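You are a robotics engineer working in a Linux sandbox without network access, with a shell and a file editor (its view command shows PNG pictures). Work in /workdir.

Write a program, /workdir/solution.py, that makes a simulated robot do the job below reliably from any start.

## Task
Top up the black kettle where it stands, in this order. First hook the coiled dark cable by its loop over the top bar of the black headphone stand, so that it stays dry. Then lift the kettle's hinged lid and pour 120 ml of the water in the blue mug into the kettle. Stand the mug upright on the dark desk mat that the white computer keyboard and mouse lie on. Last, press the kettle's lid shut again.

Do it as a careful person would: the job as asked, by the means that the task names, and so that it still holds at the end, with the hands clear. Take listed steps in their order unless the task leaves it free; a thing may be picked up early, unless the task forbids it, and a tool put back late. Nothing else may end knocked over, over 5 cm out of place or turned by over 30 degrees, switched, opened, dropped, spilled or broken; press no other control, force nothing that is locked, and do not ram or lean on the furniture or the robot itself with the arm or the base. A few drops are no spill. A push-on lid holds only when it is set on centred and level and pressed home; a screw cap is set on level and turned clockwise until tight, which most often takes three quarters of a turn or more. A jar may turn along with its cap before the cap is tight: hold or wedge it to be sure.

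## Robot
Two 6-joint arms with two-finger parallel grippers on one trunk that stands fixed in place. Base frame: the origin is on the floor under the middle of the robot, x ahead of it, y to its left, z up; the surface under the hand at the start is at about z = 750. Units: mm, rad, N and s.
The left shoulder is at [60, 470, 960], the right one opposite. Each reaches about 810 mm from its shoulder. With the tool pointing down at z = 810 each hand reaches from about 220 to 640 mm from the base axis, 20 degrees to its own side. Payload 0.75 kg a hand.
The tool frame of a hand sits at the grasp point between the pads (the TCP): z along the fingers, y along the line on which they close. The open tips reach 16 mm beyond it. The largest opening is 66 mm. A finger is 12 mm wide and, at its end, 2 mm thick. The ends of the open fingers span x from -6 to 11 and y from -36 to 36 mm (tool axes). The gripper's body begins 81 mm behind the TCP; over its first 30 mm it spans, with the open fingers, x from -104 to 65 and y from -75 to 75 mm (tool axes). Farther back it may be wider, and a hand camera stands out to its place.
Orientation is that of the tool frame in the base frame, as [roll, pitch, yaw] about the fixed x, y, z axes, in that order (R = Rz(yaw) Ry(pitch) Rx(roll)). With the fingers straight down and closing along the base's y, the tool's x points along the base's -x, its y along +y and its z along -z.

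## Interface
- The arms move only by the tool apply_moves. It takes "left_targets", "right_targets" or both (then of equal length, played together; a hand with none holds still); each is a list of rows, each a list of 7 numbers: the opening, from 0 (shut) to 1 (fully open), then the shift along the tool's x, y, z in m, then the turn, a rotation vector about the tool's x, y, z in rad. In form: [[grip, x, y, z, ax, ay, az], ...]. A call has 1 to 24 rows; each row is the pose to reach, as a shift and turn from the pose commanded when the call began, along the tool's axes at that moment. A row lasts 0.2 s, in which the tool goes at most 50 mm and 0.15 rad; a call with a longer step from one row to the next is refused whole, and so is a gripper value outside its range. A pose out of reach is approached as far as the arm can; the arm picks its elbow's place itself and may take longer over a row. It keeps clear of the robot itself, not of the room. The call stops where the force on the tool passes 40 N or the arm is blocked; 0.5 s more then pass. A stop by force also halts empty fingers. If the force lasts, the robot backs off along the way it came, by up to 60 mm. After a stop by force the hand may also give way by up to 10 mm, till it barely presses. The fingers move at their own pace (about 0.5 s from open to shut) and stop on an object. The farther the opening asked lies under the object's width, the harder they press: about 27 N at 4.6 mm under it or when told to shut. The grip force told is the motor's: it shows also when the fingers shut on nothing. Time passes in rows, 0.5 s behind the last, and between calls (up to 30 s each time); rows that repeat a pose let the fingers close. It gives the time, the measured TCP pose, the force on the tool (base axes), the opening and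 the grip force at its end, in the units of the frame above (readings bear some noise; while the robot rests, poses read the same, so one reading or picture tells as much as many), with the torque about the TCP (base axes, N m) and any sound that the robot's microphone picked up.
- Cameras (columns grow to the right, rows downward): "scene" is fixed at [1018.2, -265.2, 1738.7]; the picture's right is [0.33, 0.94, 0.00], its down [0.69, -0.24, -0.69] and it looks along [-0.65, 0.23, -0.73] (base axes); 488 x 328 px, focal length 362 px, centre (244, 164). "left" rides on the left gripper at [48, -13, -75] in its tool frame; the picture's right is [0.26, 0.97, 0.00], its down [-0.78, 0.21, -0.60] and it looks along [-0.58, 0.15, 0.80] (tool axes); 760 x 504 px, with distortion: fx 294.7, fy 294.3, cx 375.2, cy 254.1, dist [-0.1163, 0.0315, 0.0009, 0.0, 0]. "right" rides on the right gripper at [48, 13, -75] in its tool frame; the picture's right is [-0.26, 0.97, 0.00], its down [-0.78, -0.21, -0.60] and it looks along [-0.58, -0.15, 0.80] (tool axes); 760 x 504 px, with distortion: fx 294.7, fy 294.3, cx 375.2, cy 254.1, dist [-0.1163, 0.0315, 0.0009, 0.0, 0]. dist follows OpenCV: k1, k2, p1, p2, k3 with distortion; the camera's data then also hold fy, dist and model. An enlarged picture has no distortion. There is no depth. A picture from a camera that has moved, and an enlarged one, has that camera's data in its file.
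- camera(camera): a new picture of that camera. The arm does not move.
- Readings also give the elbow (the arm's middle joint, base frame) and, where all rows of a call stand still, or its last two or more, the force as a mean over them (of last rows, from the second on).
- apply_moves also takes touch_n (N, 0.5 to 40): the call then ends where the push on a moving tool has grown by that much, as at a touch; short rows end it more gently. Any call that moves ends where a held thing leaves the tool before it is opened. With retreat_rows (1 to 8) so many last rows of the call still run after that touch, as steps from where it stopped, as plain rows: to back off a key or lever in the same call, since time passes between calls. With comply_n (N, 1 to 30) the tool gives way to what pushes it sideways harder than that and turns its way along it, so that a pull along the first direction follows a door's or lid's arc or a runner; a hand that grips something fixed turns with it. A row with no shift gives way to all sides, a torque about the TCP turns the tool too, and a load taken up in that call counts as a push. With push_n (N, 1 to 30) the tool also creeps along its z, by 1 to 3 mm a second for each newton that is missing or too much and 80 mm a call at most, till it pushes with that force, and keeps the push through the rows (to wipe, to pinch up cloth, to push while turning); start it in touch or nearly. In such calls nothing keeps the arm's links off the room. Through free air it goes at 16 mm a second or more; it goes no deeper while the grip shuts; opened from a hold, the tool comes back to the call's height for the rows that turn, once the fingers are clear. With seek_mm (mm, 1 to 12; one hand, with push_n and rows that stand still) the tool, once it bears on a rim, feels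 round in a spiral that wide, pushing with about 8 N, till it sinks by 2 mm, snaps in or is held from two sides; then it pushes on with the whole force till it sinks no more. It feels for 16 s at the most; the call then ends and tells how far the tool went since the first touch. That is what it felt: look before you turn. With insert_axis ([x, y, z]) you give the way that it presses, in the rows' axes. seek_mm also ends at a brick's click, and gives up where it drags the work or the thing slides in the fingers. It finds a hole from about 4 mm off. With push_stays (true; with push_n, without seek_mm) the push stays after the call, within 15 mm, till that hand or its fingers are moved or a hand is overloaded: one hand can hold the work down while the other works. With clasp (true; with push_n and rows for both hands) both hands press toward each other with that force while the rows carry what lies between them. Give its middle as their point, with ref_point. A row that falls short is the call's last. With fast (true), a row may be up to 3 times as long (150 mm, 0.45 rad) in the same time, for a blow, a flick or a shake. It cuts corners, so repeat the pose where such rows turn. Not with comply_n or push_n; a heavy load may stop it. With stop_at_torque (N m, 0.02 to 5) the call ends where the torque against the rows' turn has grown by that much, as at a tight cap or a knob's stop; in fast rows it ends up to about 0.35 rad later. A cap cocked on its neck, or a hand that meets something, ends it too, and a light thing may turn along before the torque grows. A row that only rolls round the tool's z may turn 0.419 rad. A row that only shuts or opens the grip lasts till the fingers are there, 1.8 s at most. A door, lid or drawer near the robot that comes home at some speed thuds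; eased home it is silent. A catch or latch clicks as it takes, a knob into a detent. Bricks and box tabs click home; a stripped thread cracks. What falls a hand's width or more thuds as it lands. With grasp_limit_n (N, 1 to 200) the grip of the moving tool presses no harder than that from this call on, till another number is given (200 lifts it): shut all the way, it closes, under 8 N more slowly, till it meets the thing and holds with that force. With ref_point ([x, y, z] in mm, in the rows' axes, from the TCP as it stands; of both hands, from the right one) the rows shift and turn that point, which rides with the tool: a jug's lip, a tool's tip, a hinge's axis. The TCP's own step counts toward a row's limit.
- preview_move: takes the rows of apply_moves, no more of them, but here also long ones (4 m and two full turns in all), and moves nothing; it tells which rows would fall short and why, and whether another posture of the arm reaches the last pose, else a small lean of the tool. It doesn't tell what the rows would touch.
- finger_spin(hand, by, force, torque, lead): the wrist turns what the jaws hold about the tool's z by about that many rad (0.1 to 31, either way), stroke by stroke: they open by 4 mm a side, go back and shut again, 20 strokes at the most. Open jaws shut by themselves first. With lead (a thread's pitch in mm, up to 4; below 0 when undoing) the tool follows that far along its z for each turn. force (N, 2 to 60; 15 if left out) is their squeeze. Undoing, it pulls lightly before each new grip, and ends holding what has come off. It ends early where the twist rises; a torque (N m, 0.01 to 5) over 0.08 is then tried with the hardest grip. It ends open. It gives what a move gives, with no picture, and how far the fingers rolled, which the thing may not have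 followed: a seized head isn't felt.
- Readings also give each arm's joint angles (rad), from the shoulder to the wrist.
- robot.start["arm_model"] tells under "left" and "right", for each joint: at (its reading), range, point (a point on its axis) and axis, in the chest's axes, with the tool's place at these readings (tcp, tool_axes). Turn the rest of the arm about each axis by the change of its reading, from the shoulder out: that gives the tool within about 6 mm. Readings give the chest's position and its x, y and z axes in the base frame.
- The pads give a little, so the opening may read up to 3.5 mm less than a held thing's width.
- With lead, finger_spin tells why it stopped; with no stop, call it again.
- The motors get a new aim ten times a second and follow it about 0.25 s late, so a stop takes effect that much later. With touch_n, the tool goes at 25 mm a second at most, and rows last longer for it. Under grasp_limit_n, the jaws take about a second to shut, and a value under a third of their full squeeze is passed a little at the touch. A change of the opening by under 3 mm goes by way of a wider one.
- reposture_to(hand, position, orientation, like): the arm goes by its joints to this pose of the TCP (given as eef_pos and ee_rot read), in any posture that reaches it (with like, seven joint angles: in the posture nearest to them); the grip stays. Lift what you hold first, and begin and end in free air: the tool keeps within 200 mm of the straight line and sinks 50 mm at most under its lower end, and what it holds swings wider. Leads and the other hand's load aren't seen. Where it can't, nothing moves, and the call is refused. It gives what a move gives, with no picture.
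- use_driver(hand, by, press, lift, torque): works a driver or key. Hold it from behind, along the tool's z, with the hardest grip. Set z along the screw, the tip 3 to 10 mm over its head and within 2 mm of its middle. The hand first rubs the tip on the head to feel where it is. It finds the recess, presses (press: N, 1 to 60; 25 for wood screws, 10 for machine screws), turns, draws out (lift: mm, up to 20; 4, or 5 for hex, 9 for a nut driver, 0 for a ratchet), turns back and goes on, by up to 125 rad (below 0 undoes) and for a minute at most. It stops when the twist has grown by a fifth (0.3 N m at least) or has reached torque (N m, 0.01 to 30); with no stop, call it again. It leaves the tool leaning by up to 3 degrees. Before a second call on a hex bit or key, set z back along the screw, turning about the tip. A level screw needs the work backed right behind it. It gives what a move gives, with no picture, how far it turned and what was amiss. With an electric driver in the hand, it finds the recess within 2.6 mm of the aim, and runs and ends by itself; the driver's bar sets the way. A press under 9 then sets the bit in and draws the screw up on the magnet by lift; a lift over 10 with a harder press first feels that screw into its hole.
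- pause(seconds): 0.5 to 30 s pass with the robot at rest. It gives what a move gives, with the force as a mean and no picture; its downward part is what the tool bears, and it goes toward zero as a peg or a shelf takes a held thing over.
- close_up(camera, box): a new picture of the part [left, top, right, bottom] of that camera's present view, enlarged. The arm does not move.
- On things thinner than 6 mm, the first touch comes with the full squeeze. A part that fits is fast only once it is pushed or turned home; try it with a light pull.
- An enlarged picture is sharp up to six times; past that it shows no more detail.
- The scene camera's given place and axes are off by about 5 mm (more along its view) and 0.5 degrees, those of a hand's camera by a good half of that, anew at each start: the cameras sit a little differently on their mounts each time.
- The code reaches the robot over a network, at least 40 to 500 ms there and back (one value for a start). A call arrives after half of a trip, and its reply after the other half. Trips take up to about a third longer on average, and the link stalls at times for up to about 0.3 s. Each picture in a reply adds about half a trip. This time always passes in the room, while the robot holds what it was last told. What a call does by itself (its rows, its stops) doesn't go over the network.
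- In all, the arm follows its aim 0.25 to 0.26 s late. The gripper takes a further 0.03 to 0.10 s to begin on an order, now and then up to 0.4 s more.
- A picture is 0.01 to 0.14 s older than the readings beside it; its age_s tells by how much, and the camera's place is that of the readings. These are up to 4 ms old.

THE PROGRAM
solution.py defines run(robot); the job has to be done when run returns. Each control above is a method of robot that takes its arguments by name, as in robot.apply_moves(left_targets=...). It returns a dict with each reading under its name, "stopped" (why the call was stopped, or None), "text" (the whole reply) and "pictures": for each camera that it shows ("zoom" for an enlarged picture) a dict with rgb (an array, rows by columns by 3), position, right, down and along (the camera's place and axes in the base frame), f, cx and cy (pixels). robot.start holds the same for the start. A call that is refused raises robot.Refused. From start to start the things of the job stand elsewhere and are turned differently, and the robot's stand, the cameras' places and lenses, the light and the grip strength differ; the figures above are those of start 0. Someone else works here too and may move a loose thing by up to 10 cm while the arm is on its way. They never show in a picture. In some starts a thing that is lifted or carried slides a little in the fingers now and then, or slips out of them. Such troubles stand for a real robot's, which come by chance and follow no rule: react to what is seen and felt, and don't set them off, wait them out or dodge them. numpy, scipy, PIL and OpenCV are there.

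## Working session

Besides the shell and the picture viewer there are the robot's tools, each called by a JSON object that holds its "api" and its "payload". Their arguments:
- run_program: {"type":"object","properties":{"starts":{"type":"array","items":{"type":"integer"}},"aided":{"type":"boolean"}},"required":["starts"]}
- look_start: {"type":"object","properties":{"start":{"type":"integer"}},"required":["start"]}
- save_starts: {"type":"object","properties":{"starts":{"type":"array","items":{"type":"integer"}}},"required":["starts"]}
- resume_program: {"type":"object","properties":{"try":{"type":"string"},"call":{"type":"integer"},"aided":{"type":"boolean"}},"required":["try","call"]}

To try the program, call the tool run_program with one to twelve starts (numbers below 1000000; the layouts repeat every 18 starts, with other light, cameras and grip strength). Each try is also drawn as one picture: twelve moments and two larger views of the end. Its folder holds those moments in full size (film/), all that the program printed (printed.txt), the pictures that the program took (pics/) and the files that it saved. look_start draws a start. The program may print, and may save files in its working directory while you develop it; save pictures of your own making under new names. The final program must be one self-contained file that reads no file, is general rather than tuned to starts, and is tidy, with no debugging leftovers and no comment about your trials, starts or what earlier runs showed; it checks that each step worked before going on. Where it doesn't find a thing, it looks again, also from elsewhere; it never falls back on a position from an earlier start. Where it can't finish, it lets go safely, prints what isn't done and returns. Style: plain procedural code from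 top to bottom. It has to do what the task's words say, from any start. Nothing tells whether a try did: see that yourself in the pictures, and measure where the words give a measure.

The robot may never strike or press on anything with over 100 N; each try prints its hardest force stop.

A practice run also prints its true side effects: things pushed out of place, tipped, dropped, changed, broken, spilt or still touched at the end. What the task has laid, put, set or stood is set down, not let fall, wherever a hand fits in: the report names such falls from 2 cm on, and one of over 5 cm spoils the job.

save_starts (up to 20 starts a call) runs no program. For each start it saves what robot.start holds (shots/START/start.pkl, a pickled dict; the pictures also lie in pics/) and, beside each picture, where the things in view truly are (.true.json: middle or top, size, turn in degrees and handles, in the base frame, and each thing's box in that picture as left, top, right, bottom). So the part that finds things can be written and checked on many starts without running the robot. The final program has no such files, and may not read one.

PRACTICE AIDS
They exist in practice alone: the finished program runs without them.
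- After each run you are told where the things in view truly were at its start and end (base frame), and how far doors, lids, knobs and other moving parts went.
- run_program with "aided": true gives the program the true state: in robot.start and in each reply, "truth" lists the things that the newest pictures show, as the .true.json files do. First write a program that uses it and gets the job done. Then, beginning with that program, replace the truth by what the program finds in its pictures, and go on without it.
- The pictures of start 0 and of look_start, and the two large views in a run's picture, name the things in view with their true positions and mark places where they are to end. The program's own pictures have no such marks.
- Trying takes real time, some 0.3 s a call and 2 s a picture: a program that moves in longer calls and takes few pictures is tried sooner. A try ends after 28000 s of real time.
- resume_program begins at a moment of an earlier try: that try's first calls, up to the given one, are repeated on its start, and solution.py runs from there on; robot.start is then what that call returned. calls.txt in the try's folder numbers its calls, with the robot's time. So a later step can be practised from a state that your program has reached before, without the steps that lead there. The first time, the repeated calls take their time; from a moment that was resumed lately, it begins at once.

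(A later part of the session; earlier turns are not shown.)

```bash
cd /workdir; ls; ls dev | head -150; wc -l dev/p[0-9]_*.py; cat dev/build.sh dev/go.sh dev/pr.sh
```

```text
__pycache__
dev
pics
runs
shots
solution.py
start0
__pycache__
a.out
b.out
build.sh
common.py
dump.py
e1.py
e2.py
e3.py
e4.py
e5.py
e6.py
e_now.py
ed.py
gauges.pkl
go.sh
inhand.py
kin.py
lay.py
mont.py
moved.py
old3
old4
old_p8.txt
p1_arm.py
p2_calib.py
p3_things.py
p4_plan.py
p5_look.py
p6_cable.py
p7_lid.py
p8_mug.py
p9_run.py
pr.sh
probe10.py
probe6.py
probe7.py
probe8.py
probe9.py
rec.py
reg_003_start4.pkl
reg_003_start7.pkl
sh.py
sol.py
sv.py
t1.py
t10.py
t100.py
t101.py
t102.py
t11.py
t12.py
t13.py
t14.py
t15.py
t16.py
t17.py
t18.py
t19.py
t2.py
t20.py
t21.py
t22.py
t23.py
t24.py
t25.py
t26.py
t27.py
t28.py
t29.py
t3.py
t30.py
t31.py
t32.py
t33.py
t34.py
t35.py
t36.py
t37.py
t38.py
t39.py
t4.py
t40.py
t41.py
t42.py
t43.py
t44.py
t45.py
t46.py
t47.py
t48.py
t49.py
t5.py
t50.py
t51.py
t52.py
t53.py
t6.py
t60.py
t61.py
t62.py
t63.py
t64.py
t65.py
t66.py
t67.py
t68.py
t69.py
t7.py
t70.py
t71.py
t72.py
t73.py
t74.py
t75.py
t76.py
t77.py
t78.py
t8.py
t80.py
t81.py
t82.py
t83.py
t84.py
t85.py
t86.py
t87.py
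t88.py
t89.py
t9.py
t90.py
t91.py
t92.py
t93.py
t94.py
t94_0.npy
t94_1.npy
t94b.py
t95.py
t96.py
t97.py
t98.py
t99.py
tl.py
u.py
vis.py
x.py
x1.py
x2.py
  249 dev/p1_arm.py
  283 dev/p2_calib.py
  424 dev/p3_things.py
  209 dev/p4_plan.py
  147 dev/p5_look.py
  158 dev/p6_cable.py
  118 dev/p7_lid.py
  379 dev/p8_mug.py
   34 dev/p9_run.py
 2001 total
#!/bin/bash
# build.sh [experiment.py] : solution.py = parts (+ recorder + experiment)
cd /workdir/dev
cat p[0-9]_*.py > sol.py
if [ -n "$1" ]; then cat sol.py rec.py "$1" > ../solution.py; else cp sol.py ../solution.py; fi
python3 -m py_compile ../solution.py && wc -l ../solution.py
#!/bin/bash
# go.sh "steps" [resume pickle] [extra file]
cd /workdir/dev
( cat e6.py; echo "STEPS = '$1'.split()"; if [ -n "$2" ]; then echo "RESUME = '$(ls /workdir/runs/$2)'"; else echo "RESUME = None"; fi; [ -n "$3" ] && cat $3 ) > e_now.py
./build.sh e_now.py
#!/bin/bash
d=/workdir/runs/$1; [ -d $d ] || d=$(ls -d /workdir/runs/$1* | head -1); f=$d/trace.txt; [ -f $f ] || f=$d/printed.txt
sed -E "s/np\.float64\(([^)]*)\)/\1/g; s/array\(//g; s/\]\)/]/g; s/np\.True_/T/g; s/np\.False_/F/g; s/ +/ /g; s/\.0([],}])/\1/g; s/'//g; s/ \(0\.[0-9]s\)//; s/\(the readings are from.*measured one//; s/the force on the tool passed its limit/force/; s/([0-9]{2,}\.[0-9])[0-9]*/\1/g; s/centre: //; s/yaw: //; s/tilt: /t/; s/None, off, //; s/, / /g; s/\[ /[/g" $f | cut -c1-200
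```

```bash
cd /workdir/dev; cat p1_arm.py p2_calib.py
```

```text
"""Hook the cable on the stand, open the kettle, pour 120 ml, stand the mug on the mat, shut the lid.

The arms are first calibrated against the scene camera on the pattern of the desk. The things are
found by fitting their outlines to the pictures, and every move is planned clear of them.
Units: mm, rad, ml. Poses are 4 x 4 matrices; most functions take whole arrays of them.
"""
from itertools import product
from types import SimpleNamespace

import cv2
import numpy as np
from scipy import ndimage
from scipy.spatial.transform import Rotation

HANDS = ("left", "right")
X, Y, Z = np.eye(3)
DEG = np.pi / 180
DESK = 750.0


# ---------------------------------------------------------------- geometry

def unit(v):
    return v / np.maximum(np.linalg.norm(v, axis=-1, keepdims=True), 1e-9)


def heading(angle):
    return np.stack([np.cos(angle), np.sin(angle), np.zeros_like(angle)], -1)


def wrap(angle):
    return (angle + np.pi) % (2 * np.pi) - np.pi


def turn(axis, angle):
    """Pose that turns about an axis through the origin."""
    k = np.cross(np.eye(3), np.asarray(axis)[..., None, :])
    angle = np.asarray(angle, float)[..., None, None]
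    rotation = np.eye(3) + np.sin(angle) * k + (1 - np.cos(angle)) * (k @ k)
    out = np.zeros(rotation.shape[:-2] + (4, 4))
    out[..., :3, :3], out[..., 3, 3] = rotation, 1
    return out


def shift(x, y=None, z=None):
    """Pose that shifts by a vector, or by three parts."""
    v = np.asarray(x, float) if y is None else np.stack(np.broadcast_arrays(x, y, z), -1)
    out = np.tile(np.eye(4), v.shape[:-1] + (1, 1))
    out[..., :3, 3] = v
    return out


def twist(x):
    """Pose from a rotation vector and a shift."""
    return shift(x[3:]) @ turn(unit(x[:3]), np.linalg.norm(x[:3]))


def inverse(pose):
    out = np.array(pose)
    out[..., :3, :3] = np.swapaxes(pose[..., :3, :3], -1, -2)
    out[..., :3, 3:] = -out[..., :3, :3] @ pose[..., :3, 3:]
    return out


def placed(pose, points):
    return points @ np.swapaxes(pose[..., :3, :3], -1, -2) + pose[..., None, :3, 3]


def gap(a, b):
    """Distance and angle between poses."""
    cosine = ((a[..., :3, :3] * b[..., :3, :3]).sum((-1, -2)) - 1) / 2
    return np.linalg.norm(a[..., :3, 3] - b[..., :3, 3], axis=-1), np.arccos(np.clip(cosine, -1, 1))


def between(a, b, count):
    """Poses along the straight way from a to b."""
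    s = np.linspace(0, 1, count)
    spin = Rotation.from_matrix(a[:3, :3].T @ b[:3, :3]).as_rotvec()
    return shift(np.outer(s, b[:3, 3] - a[:3, 3])) @ a @ turn(unit(spin), s * np.linalg.norm(spin))


def least_squares(errors, start, spread, outlier, rounds=5):
    """Robust Gauss-Newton fit that keeps the unknowns within about `spread` of zero."""
    x, spread = np.array(start, float), np.asarray(spread, float)
    for _ in range(rounds):
        e = errors(x)
        slope = np.column_stack([errors(x + 1e-3 * step) - e for step in np.diag(spread)]) * 1e3
        weighted = slope.T / (1 + (e / outlier) ** 2)
        x -= spread * np.linalg.solve(weighted @ slope + np.eye(len(x)), weighted @ e + x / spread)
    return x


# ---------------------------------------------------------------- arms

JOINTS = [0, 1, 3, 4, 5, 6]
PLAY = np.array([0.22, 0.95, 0.45, 0.18, 0.2, 0.32]) * DEG   # half the lag that friction leaves in a joint
DROOP = np.array([0, 0.2, 0.09, 0.7, 0.5, 0]) * DEG          # sag for each N m of the arm's own weight
FULL_OPEN, EMPTY = 66.0, 2.5                                 # the fingers' widest opening, and less than any hold


def make_arm(start, hand):
    model = start["arm_model"][hand]
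    points, ranges = np.array(model["point"]), np.array(model["range"])[JOINTS]
    upper = points[3] - points[1]
    outward = np.cross(model["axis"][1], Z)
    return SimpleNamespace(
        hand=hand, side=np.sign(model["axis"][0][2]), low=ranges[:, 0], high=ranges[:, 1],
        shoulder=np.round(start["chest position"]) + points[1], upper=np.linalg.norm(upper),
        crank=np.arctan2(upper @ outward, upper[2]) - model["at"][1],
        fore=np.linalg.norm(points[5] - points[3]), reach=np.linalg.norm(model["tcp"] - points[5]),
        offsets=np.zeros(6), mount=np.eye(4), order=None, lean=np.zeros(6), bias=np.zeros(6),
        opening=FULL_OPEN, load=None)


def links(arm, q):
    """Frames at the shoulder, the elbow and the wrist, and the tool's pose."""
    q = np.moveaxis(q, -1, 0)
    shoulder = shift(arm.shoulder) @ turn(Z, arm.side * q[0]) @ turn(Y, q[1] + arm.crank)
    elbow = shoulder @ shift(0, 0, arm.upper) @ turn(Y, q[2] - arm.crank)
    wrist = elbow @ shift(0, 0, arm.fore) @ turn(Z, arm.side * q[3]) @ turn(Y, q[4])
    return shoulder, elbow, wrist, wrist @ shift(0, 0, arm.reach) @ turn(Z, arm.side * q[5])


def tool_at(arm, q):
    return links(arm, q)[3]


def joints_for(arm, pose):
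    """Joint angles for tool poses, and how far each keeps from any limit (below 0: out of reach)."""
    wrist = pose[..., :3, 3] - arm.reach * pose[..., :3, 2] - arm.shoulder
    swing = np.arctan2(wrist[..., 1], wrist[..., 0])
    out = np.hypot(wrist[..., 0], wrist[..., 1])
    cosine = ((wrist ** 2).sum(-1) - arm.upper ** 2 - arm.fore ** 2) / (2 * arm.upper * arm.fore)
    bend = np.arccos(np.clip(cosine, -1, 1))
    rise = np.arctan2(out, wrist[..., 2]) - np.arctan2(arm.fore * np.sin(bend), arm.upper + arm.fore * np.cos(bend))
    r = inverse(turn(Z, swing) @ turn(Y, rise + bend)) @ pose
    q = np.stack([arm.side * swing, rise - arm.crank, bend + arm.crank,
                  arm.side * np.arctan2(r[..., 1, 2], r[..., 0, 2]), np.arccos(np.clip(r[..., 2, 2], -1, 1)),
                  arm.side * np.arctan2(r[..., 2, 1], -r[..., 2, 0])], -1)
    return q, joint_room(arm, q)


def joint_room(arm, q):
    """Least angle left to a joint's end, to a stretched elbow or to a straight wrist."""
    ends = np.minimum(q - arm.low, arm.high - q).min(-1) - 4 * DEG
    return np.minimum.reduce([ends, (q[..., 2] - arm.crank - 40 * DEG) / 1.2, q[..., 4] - 14 * DEG,
                              100 * DEG - np.abs(q[..., 0])])


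def droop(arm, q):
    shoulder, elbow, wrist, _ = links(arm, q)
    s, e, w = (frame[..., :3, 3] / 1000 for frame in (shoulder, elbow, wrist))
    hand = w + 0.07 * wrist[..., :3, 2]
    at_wrist = np.cross(hand - w, -8.8 * Z)
    at_elbow = np.cross(hand - e, -8.8 * Z) + np.cross((w - e) / 2, -6.9 * Z)
    at_shoulder = at_elbow + np.cross(e - s, -19.6 * Z)
    pairs = [(at_shoulder, Z), (at_shoulder, shoulder[..., :3, 1]), (at_elbow, shoulder[..., :3, 1]),
             (at_wrist, arm.side * elbow[..., :3, 2]), (at_wrist, wrist[..., :3, 1]), (at_wrist, wrist[..., :3, 2])]
    return DROOP * np.stack([(torque * axis).sum(-1) for torque, axis in pairs], -1)


def note(w, reply):
    """Keeps the newest readings."""
    for arm in w.arms.values():
        if arm.hand + "_eef_pos" not in reply:
            continue
        arm.read = shift(reply[arm.hand + "_eef_pos"])
        arm.read[:3, :3] = Rotation.from_euler("xyz", reply[arm.hand + "_ee_rot"]).as_matrix()
        arm.motors = np.array(reply[arm.hand + "_joint angles"])[JOINTS]
        arm.width = reply[arm.hand + "_width"]
    return reply


def joints_now(arm):
    return arm.motors + arm.offsets


def true_tool(arm, motors, read, offsets):
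    return tool_at(arm, motors + offsets) @ inverse(tool_at(arm, motors)) @ read


def tool_now(arm):
    return true_tool(arm, arm.motors, arm.read, arm.offsets)


def anchor(w, arm):
    """Orders the arm to where it is, so that the pose that rows count from is known."""
    arm.order = arm.motors - droop(arm, arm.motors) - arm.bias
    arm.lean = np.zeros(6)
    pose = tool_at(arm, arm.order)
    note(w, w.robot.reposture_to(hand=arm.hand, position=pose[:3, 3].tolist(),
                                 orientation=Rotation.from_matrix(pose[:3, :3]).as_euler("xyz").tolist(),
                                 like=np.insert(arm.order, 2, 0).tolist()))


def send(w, arm, orders, **options):
    """Plays motor angles as rows; tells why they were stopped, if they were."""
    way = [arm.order]
    for q in orders:
        poses = tool_at(arm, np.linspace(way[-1], q, 9))
        far, turned = gap(poses[:-1], poses[1:])
        way.extend(np.linspace(way[-1], q, int(8 * max(far.max() / 46, turned.max() / 0.14)) + 2)[1:])
    for first in range(1, len(way), 24):
        steps = inverse(tool_at(arm, arm.order)) @ tool_at(arm, np.array(way[first:first + 24]))
        rows = np.column_stack([np.full(len(steps), arm.opening / FULL_OPEN), steps[:, :3, 3] / 1000,
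                                Rotation.from_matrix(steps[:, :3, :3]).as_rotvec()])
        reply = note(w, w.robot.apply_moves(**{arm.hand + "_targets": rows.tolist()}, **options))
        arm.order = way[first + len(steps) - 1]
        if reply["stopped"]:
            anchor(w, arm)
            return reply["stopped"]
    return None


def play(w, arm, path, **options):
    """Goes to one joint goal a row, leading each joint by its friction and sag."""
    goals, orders = np.vstack([joints_now(arm), path]) - arm.offsets, []
    for before, goal in zip(goals, goals[1:]):
        arm.lean = np.clip(arm.lean + (goal - before) / (0.15 * DEG), -1, 1)
        orders.append(goal - droop(arm, goal) - arm.bias + PLAY * arm.lean)
    return send(w, arm, orders, **options)


def follow(w, arm, path, pace=30.0, learn=True, **options):
    """Follows a dense joint path at up to `pace` mm a row; in free air it learns from where it comes to rest."""
    path = np.vstack([joints_now(arm), path])
    poses = tool_at(arm, path)
    far, turned = gap(poses[:-1], poses[1:])
    length = np.r_[0, np.cumsum(np.maximum.reduce([far, 250 * turned, 200 * np.abs(np.diff(path, axis=0)).max(1)]))]
    calls = int(length[-1] / (pace * 13)) + 1
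    count = max(3, int(1.6 * length[-1] / calls / pace) + 1)
    progress = (1 - np.cos(np.pi * np.arange(1, count + 1) / count)) / 2
    for call in range(calls):
        goals = np.column_stack([np.interp((call + progress) * length[-1] / calls, length, column) for column in path.T])
        stopped = play(w, arm, goals, **options)
        if stopped:
            return stopped
        if learn:
            arm.bias += 0.7 * (joints_now(arm) - goals[-1]) * (np.abs(arm.lean) > 0.9)
    return None


def grip(w, arm, opening, **options):
    """Moves the fingers alone and gives the width that they reach."""
    arm.opening = opening
    send(w, arm, [arm.order] * 3, **options)
    return arm.width


# ---------------------------------------------------------------- pictures

def take(w, camera, box=None):
    """A new view: the picture with its lens and the camera's true pose."""
    reply = w.robot.camera(camera=camera) if box is None else w.robot.close_up(camera=camera, box=box)
    picture = note(w, reply)["pictures"][camera if box is None else "zoom"]
    given = shift(picture["position"])
    given[:3, :3] = Rotation.from_matrix(np.column_stack([picture[k] for k in ("right", "down", "along")])).as_matrix()
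    view = SimpleNamespace(camera=camera, rgb=picture["rgb"], given=given, f=picture["f"], cache={},
                           fy=picture.get("fy", picture["f"]), cx=picture["cx"] - 0.5, cy=picture["cy"] - 0.5,
                           dist=np.array(picture.get("dist", np.zeros(5))),
                           screen=np.vstack([in_the_way(arm, camera) for arm in w.arms.values()]))
    if camera != "scene":
        arm = w.arms[camera]
        view.motors, view.width = arm.motors, arm.width
        view.on_tool = w.on_tool[camera]
    locate_view(w, view)
    return view


def locate_view(w, view):
    if view.camera == "scene":
        view.pose = view.given @ w.scene_error
    else:
        arm = w.arms[view.camera]
        view.tool = true_tool(arm, view.motors, view.given @ inverse(view.on_tool), arm.offsets)
        view.pose = view.tool @ view.on_tool @ arm.mount


def project(view, points, pose=None):
    """Pixels of base points, and whether they lie in the picture."""
    pose = view.pose if pose is None else pose
    local = (points - pose[:3, 3]) @ pose[:3, :3]
    depth = np.maximum(local[..., 2], 1.0)
    x, y = local[..., 0] / depth, local[..., 1] / depth
    if view.dist.any():
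        k1, k2, p1, p2, k3 = view.dist
        r2 = x * x + y * y
        scale = 1 + r2 * (k1 + r2 * (k2 + r2 * k3))
        x, y = (x * scale + 2 * p1 * x * y + p2 * (r2 + 2 * x * x), y * scale + p1 * (r2 + 2 * y * y) + 2 * p2 * x * y)
    u, v = view.cx + view.f * x, view.cy + view.fy * y
    height, width = view.rgb.shape[:2]
    return np.stack([u, v], -1), (depth > 1) & (u >= 0) & (v >= 0) & (u <= width - 1) & (v <= height - 1)


def rays_of(view, pixels):
    """Directions of pixels in the camera's axes."""
    lens = np.array([[view.f, 0, view.cx], [0, view.fy, view.cy], [0, 0, 1]])
    flat = cv2.undistortPointsIter(np.reshape(pixels, (-1, 1, 2)).astype(float), lens, view.dist, None, None,
                                   (cv2.TERM_CRITERIA_COUNT, 20, 0))[:, 0]
    return np.column_stack([flat, np.ones(len(flat))])


def on_level(pose, rays, height):
    """Where a camera's rays meet a level plane."""
    way = rays @ pose[:3, :3].T
    return pose[:3, 3] + way * ((height - pose[2, 3]) / way[:, 2])[:, None]


def sample(image, pixels):
    flat = np.clip(pixels, -9, 9999).astype(np.float32).reshape(-1, 2)
    padded = np.pad(flat, ((0, -len(flat) % 512), (0, 0))).reshape(-1, 512, 2)
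    values = cv2.remap(image, padded, None, cv2.INTER_LINEAR, borderMode=cv2.BORDER_REPLICATE)
    return values.reshape((-1,) + image.shape[2:])[:len(flat)].reshape(pixels.shape[:-1] + image.shape[2:])


def blur(image, sigma):
    return cv2.GaussianBlur(np.asarray(image, np.float32), (0, 0), sigma)


def zoom_on(w, camera, centre, radius):
    """An enlarged view of a ball around a base point; None if the camera doesn't see it."""
    whole = SimpleNamespace(**vars(w.whole[camera]))
    if camera != "scene":
        arm = w.arms[camera]
        whole.pose = tool_now(arm) @ w.on_tool[camera] @ arm.mount
    else:
        locate_view(w, whole)
    pixels, seen = project(whole, centre + radius * np.vstack([np.zeros(3), np.eye(3), -np.eye(3)]))
    if not seen[0]:
        return None
    size = np.array(whole.rgb.shape[1::-1], float)
    half = size / 2 * np.clip(np.abs(pixels - pixels[0]).max() * 2 / size[1], 1 / 6, 1)
    middle = np.clip(pixels[0], half, size - half)
    return take(w, camera, np.r_[middle - half, middle + half].tolist())


# ---------------------------------------------------------------- the desk as a map, and calibration

CELL = 2.0
PLAN = np.stack(np.meshgrid(np.arange(60, 1000, CELL), np.arange(-950, 950, CELL), [DESK], indexing="ij"), -1)[:, :, 0]
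MAT_THICKNESS, MAT_DEPTH = 3.0, 320.0


def from_above(views, pose=None):
    """The views laid on the desk's plane, and where they cover it."""
    total, count = 0, 0
    for view in views:
        pixels, seen = project(view, PLAN, pose)
        total = total + sample(view.rgb, pixels) * seen[..., None].astype(np.float32)
        count = count + seen
    return total / np.maximum(count, 1)[..., None], count > 0


def cell_of(points):
    return tuple(np.clip(np.round((points[..., k] - PLAN[0, 0, k]) / CELL).astype(int), 0, PLAN.shape[k] - 1) for k in (0, 1))


def band(image, known, fine, coarse):
    shade = np.log(image.mean(-1) + 3) * known
    return (blur(shade, fine) / (blur(known, fine) + 1e-6) - blur(shade, coarse) / (blur(known, coarse) + 1e-6)) * known


def leather(image, known):
    """The faint pattern of the desk's cover, blanked wherever something else shows."""
    other = (np.abs(band(image, known, 1, 3)) > 0.06) | (image.mean(-1) > 170) | ~known
    plain = ~ndimage.maximum_filter(other, 7)
    return np.clip(band(image, plain, 1, 6), -0.1, 0.1).astype(np.float32), plain


def match_patches(pattern, plain, chart, reach, least):
    """Desk points of a view's patches, where the map has them, and how alike they are."""
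    half, found = 16, []
    edge = half + reach
    usable = (ndimage.uniform_filter(plain * 1.0, 2 * half) > 0.7) & (ndimage.uniform_filter(chart[1] * 1.0, 2 * half) > 0.3)
    for i, j in product(range(edge, pattern.shape[0] - edge, 12), range(edge, pattern.shape[1] - edge, 12)):
        patch = pattern[i - half:i + half + 1, j - half:j + half + 1]
        if not usable[i, j] or patch.std() < 0.006:
            continue
        alike = cv2.matchTemplate(chart[0][i - edge:i + edge + 1, j - edge:j + edge + 1], patch, cv2.TM_CCORR_NORMED)
        _, best, _, (v, u) = cv2.minMaxLoc(alike)
        if best > least and min(u, v) > 0 and max(u, v) < 2 * reach:
            peak = [u + peak_offset(*alike[u - 1:u + 2, v]), v + peak_offset(*alike[u, v - 1:v + 2]), reach]
            found.append(np.r_[PLAN[i, j], PLAN[i, j] + CELL * (np.array(peak) - reach), best])
    found = np.reshape(found, (-1, 7))
    return found[:, :3], found[:, 3:6], found[:, 6]


def peak_offset(before, at, after):
    return 0.5 * (before - after) / np.minimum(before - 2 * at + after, -1e-9)


def agreeing(eye, seen, mapped, alike):
    """The largest set of matches that one small turn of the camera explains."""
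    a, b = unit(seen - eye), unit(mapped - eye)
    best = np.zeros(len(a), bool)
    for pair in np.random.default_rng(0).integers(len(a), size=(200, 2)):
        if np.linalg.norm(a[pair[0]] - a[pair[1]]) > 0.05:
            spin = Rotation.align_vectors(b[pair], a[pair])[0]
            fits = np.linalg.norm(spin.apply(a) - b, axis=1) < 0.02
            if spin.magnitude() < 0.2 and alike[fits].sum() > alike[best].sum():
                best = fits
    return best


def register(w, view, stages=((36, 0.5, 8), (8, 0.5, 3), (4, 0.6, 2))):
    """Matches a hand's view to the map: the camera's pose, its rays and their points on the map."""
    pose, x = view.pose, np.zeros(6)
    for reach, least, tolerance in stages:
        seen, mapped, alike = match_patches(*leather(*from_above([view], pose)), w.chart, reach, least)
        keep = agreeing(pose[:3, 3], seen, mapped, alike) if reach > 20 and len(seen) else alike > 0
        if keep.sum() < 10:
            return None
        rays, mapped = placed(inverse(pose), seen[keep]), mapped[keep]

        def errors(x):
            return (on_level(view.pose @ twist(x), rays, DESK) - mapped)[:, :2].ravel()
        for outlier in (20 * tolerance if reach > 20 else tolerance, tolerance / 2):
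            x = least_squares(errors, x, [0.1] * 3 + [30] * 3, outlier, 4)
        pose = view.pose @ twist(x)
    good = np.linalg.norm(errors(x).reshape(-1, 2), axis=1) < tolerance
    return (pose, rays[good], mapped[good]) if good.sum() >= 40 and good.mean() > 0.5 else None


def surface_height(w, points):
    if w.mat is None:
        return np.full(len(points), DESK)
    return DESK + MAT_THICKNESS * ((points - w.mat.edge) @ w.mat.inward > 0)


def calibrate(w):
    """Fits the joints' offsets and the three cameras' mounts to all matches; gives the misfit in mm."""
    spread = np.r_[[0.008] * 3, 4, 4, 7, np.tile(np.r_[np.array([0.5, 0.6, 0.6, 2.5, 2, 3]) * DEG, [0.005] * 3, 2.5, 2.5, 4], 2)]
    scene = w.whole["scene"].given
    sets = []
    for view, rays, mapped in w.matches:
        pick = np.linspace(0, len(rays) - 1, min(len(rays), 70)).astype(int)
        sets.append((view, rays[pick], placed(inverse(scene), mapped[pick]), surface_height(w, mapped[pick])))

    def adopt(x):
        w.scene_error = twist(x[:6])
        for arm, part in zip(w.arms.values(), x[6:].reshape(2, 12)):
            arm.offsets, arm.mount = part[:6].copy(), twist(part[6:])

    def errors(x):
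        adopt(x)
        out = []
        for view, rays, scene_rays, height in sets:
            locate_view(w, view)
            out.append((on_level(view.pose, rays, height) - on_level(scene @ w.scene_error, scene_rays, height))[:, :2])
        return np.concatenate(out).ravel() / 4
    x = least_squares(errors, least_squares(errors, np.zeros(30), spread, 100, 2), spread, 0.7, 4)
    misfit = 4 * np.median(np.abs(errors(x)))
    for view in w.views:
        locate_view(w, view)
    return misfit


def aimed(position, target, roll):
    """Tool poses at positions, pointing at targets; at roll 0 the camera is on the robot's side."""
    way = unit(np.asarray(target, float) - position)
    tilt = turn(unit(np.cross(-Z, way)), np.arccos(np.clip(-way[..., 2], -1, 1)))
    return shift(position) @ tilt @ turn(Z, roll) @ turn(Y, np.pi)


def joint_line(a, b):
    return np.linspace(a, b, int(np.abs(b - a).max() / (2 * DEG)) + 2)


def rest_joints(arm):
    """Folded over the robot's own base, out of the scene camera's way."""
    inward = arm.side * 55 * DEG
    spot = arm.shoulder + 200 * heading(inward) + 200 * Z
    return joints_for(arm, aimed(spot, spot - Z, inward))[0]


# Right hand's place (x, y, z), the desk point that it aims at (x, y) and its roll in degrees; the left is its mirror image.
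SURVEY = [((300, -200, 1110), (340, -200), 20), ((420, -200, 1110), (400, 0), 110), ((330, -120, 1110), (520, 0), -20),
          ((440, -340, 1110), (360, -260), -90), ((400, -520, 1110), (400, -350), 80), ((290, -400, 1110), (480, -400), 0)]
SURVEY_MORE = [((420, -250, 1100), (420, -100), 60), ((350, -250, 1100), (300, -50), -40), ((450, -380, 1100), (480, -200), 120)]


def scan_desk(w):
    """The scene camera's enlarged views of the part of the desk that the arms reach."""
    size, views = np.array(w.whole["scene"].rgb.shape[1::-1]), []
    pixels, seen = project(w.whole["scene"], PLAN[90:380:10, 125:-125:10])
    for corner in 0.32 * np.array(list(product(range(3), range(3)))):
        low, high = corner * size, (corner + 0.36) * size
        if (seen & (pixels > low).all(-1) & (pixels < high).all(-1)).sum() > 10:
            views.append(take(w, "scene", np.r_[low, high].tolist()))
    return views


def survey(w):
    """Maps the desk with the scene camera, looks it over with both hands and calibrates them."""
    for arm in w.arms.values():
        anchor(w, arm)
        follow(w, arm, joint_line(joints_now(arm), rest_joints(arm)), 45)
    w.whole["scene"] = take(w, "scene")
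    w.views = scan_desk(w)
    w.chart = leather(*from_above(w.views))
    for arm in w.arms.values():
        mirror, matched = np.array([1, arm.side, 1]), 0
        for number, (spot, target, roll) in enumerate(SURVEY + SURVEY_MORE):
            if number >= len(SURVEY) and matched >= 5:
                break
            goal = joints_for(arm, aimed(mirror * spot, mirror * (*target, DESK), arm.side * roll * DEG))[0]
            follow(w, arm, joint_line(joints_now(arm), goal), 45)
            view = w.whole[arm.hand] = take(w, arm.hand)
            w.views.append(view)
            found = register(w, view)
            if found:
                w.matches.append((view, *found[1:]))
                matched += 1
        follow(w, arm, joint_line(joints_now(arm), rest_joints(arm)), 45)
        if matched < 3:
            raise RuntimeError(f"the {arm.hand} hand's pictures can't be matched to the desk")
    if calibrate(w) > 2.5:
        raise RuntimeError("the arms can't be calibrated")


def make_world(robot):
    w = SimpleNamespace(robot=robot, arms={hand: make_arm(robot.start, hand) for hand in HANDS}, scene_error=np.eye(4),
                        on_tool={}, whole={}, views=[], matches=[], chart=None, mat=None, things={}, lid=0.0)
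    note(w, robot.start)
    for hand, arm in w.arms.items():
        picture = robot.start["pictures"][hand]
        given = shift(picture["position"])
        given[:3, :3] = Rotation.from_matrix(np.column_stack([picture[k] for k in ("right", "down", "along")])).as_matrix()
        w.on_tool[hand] = inverse(arm.read) @ given
    return w
```

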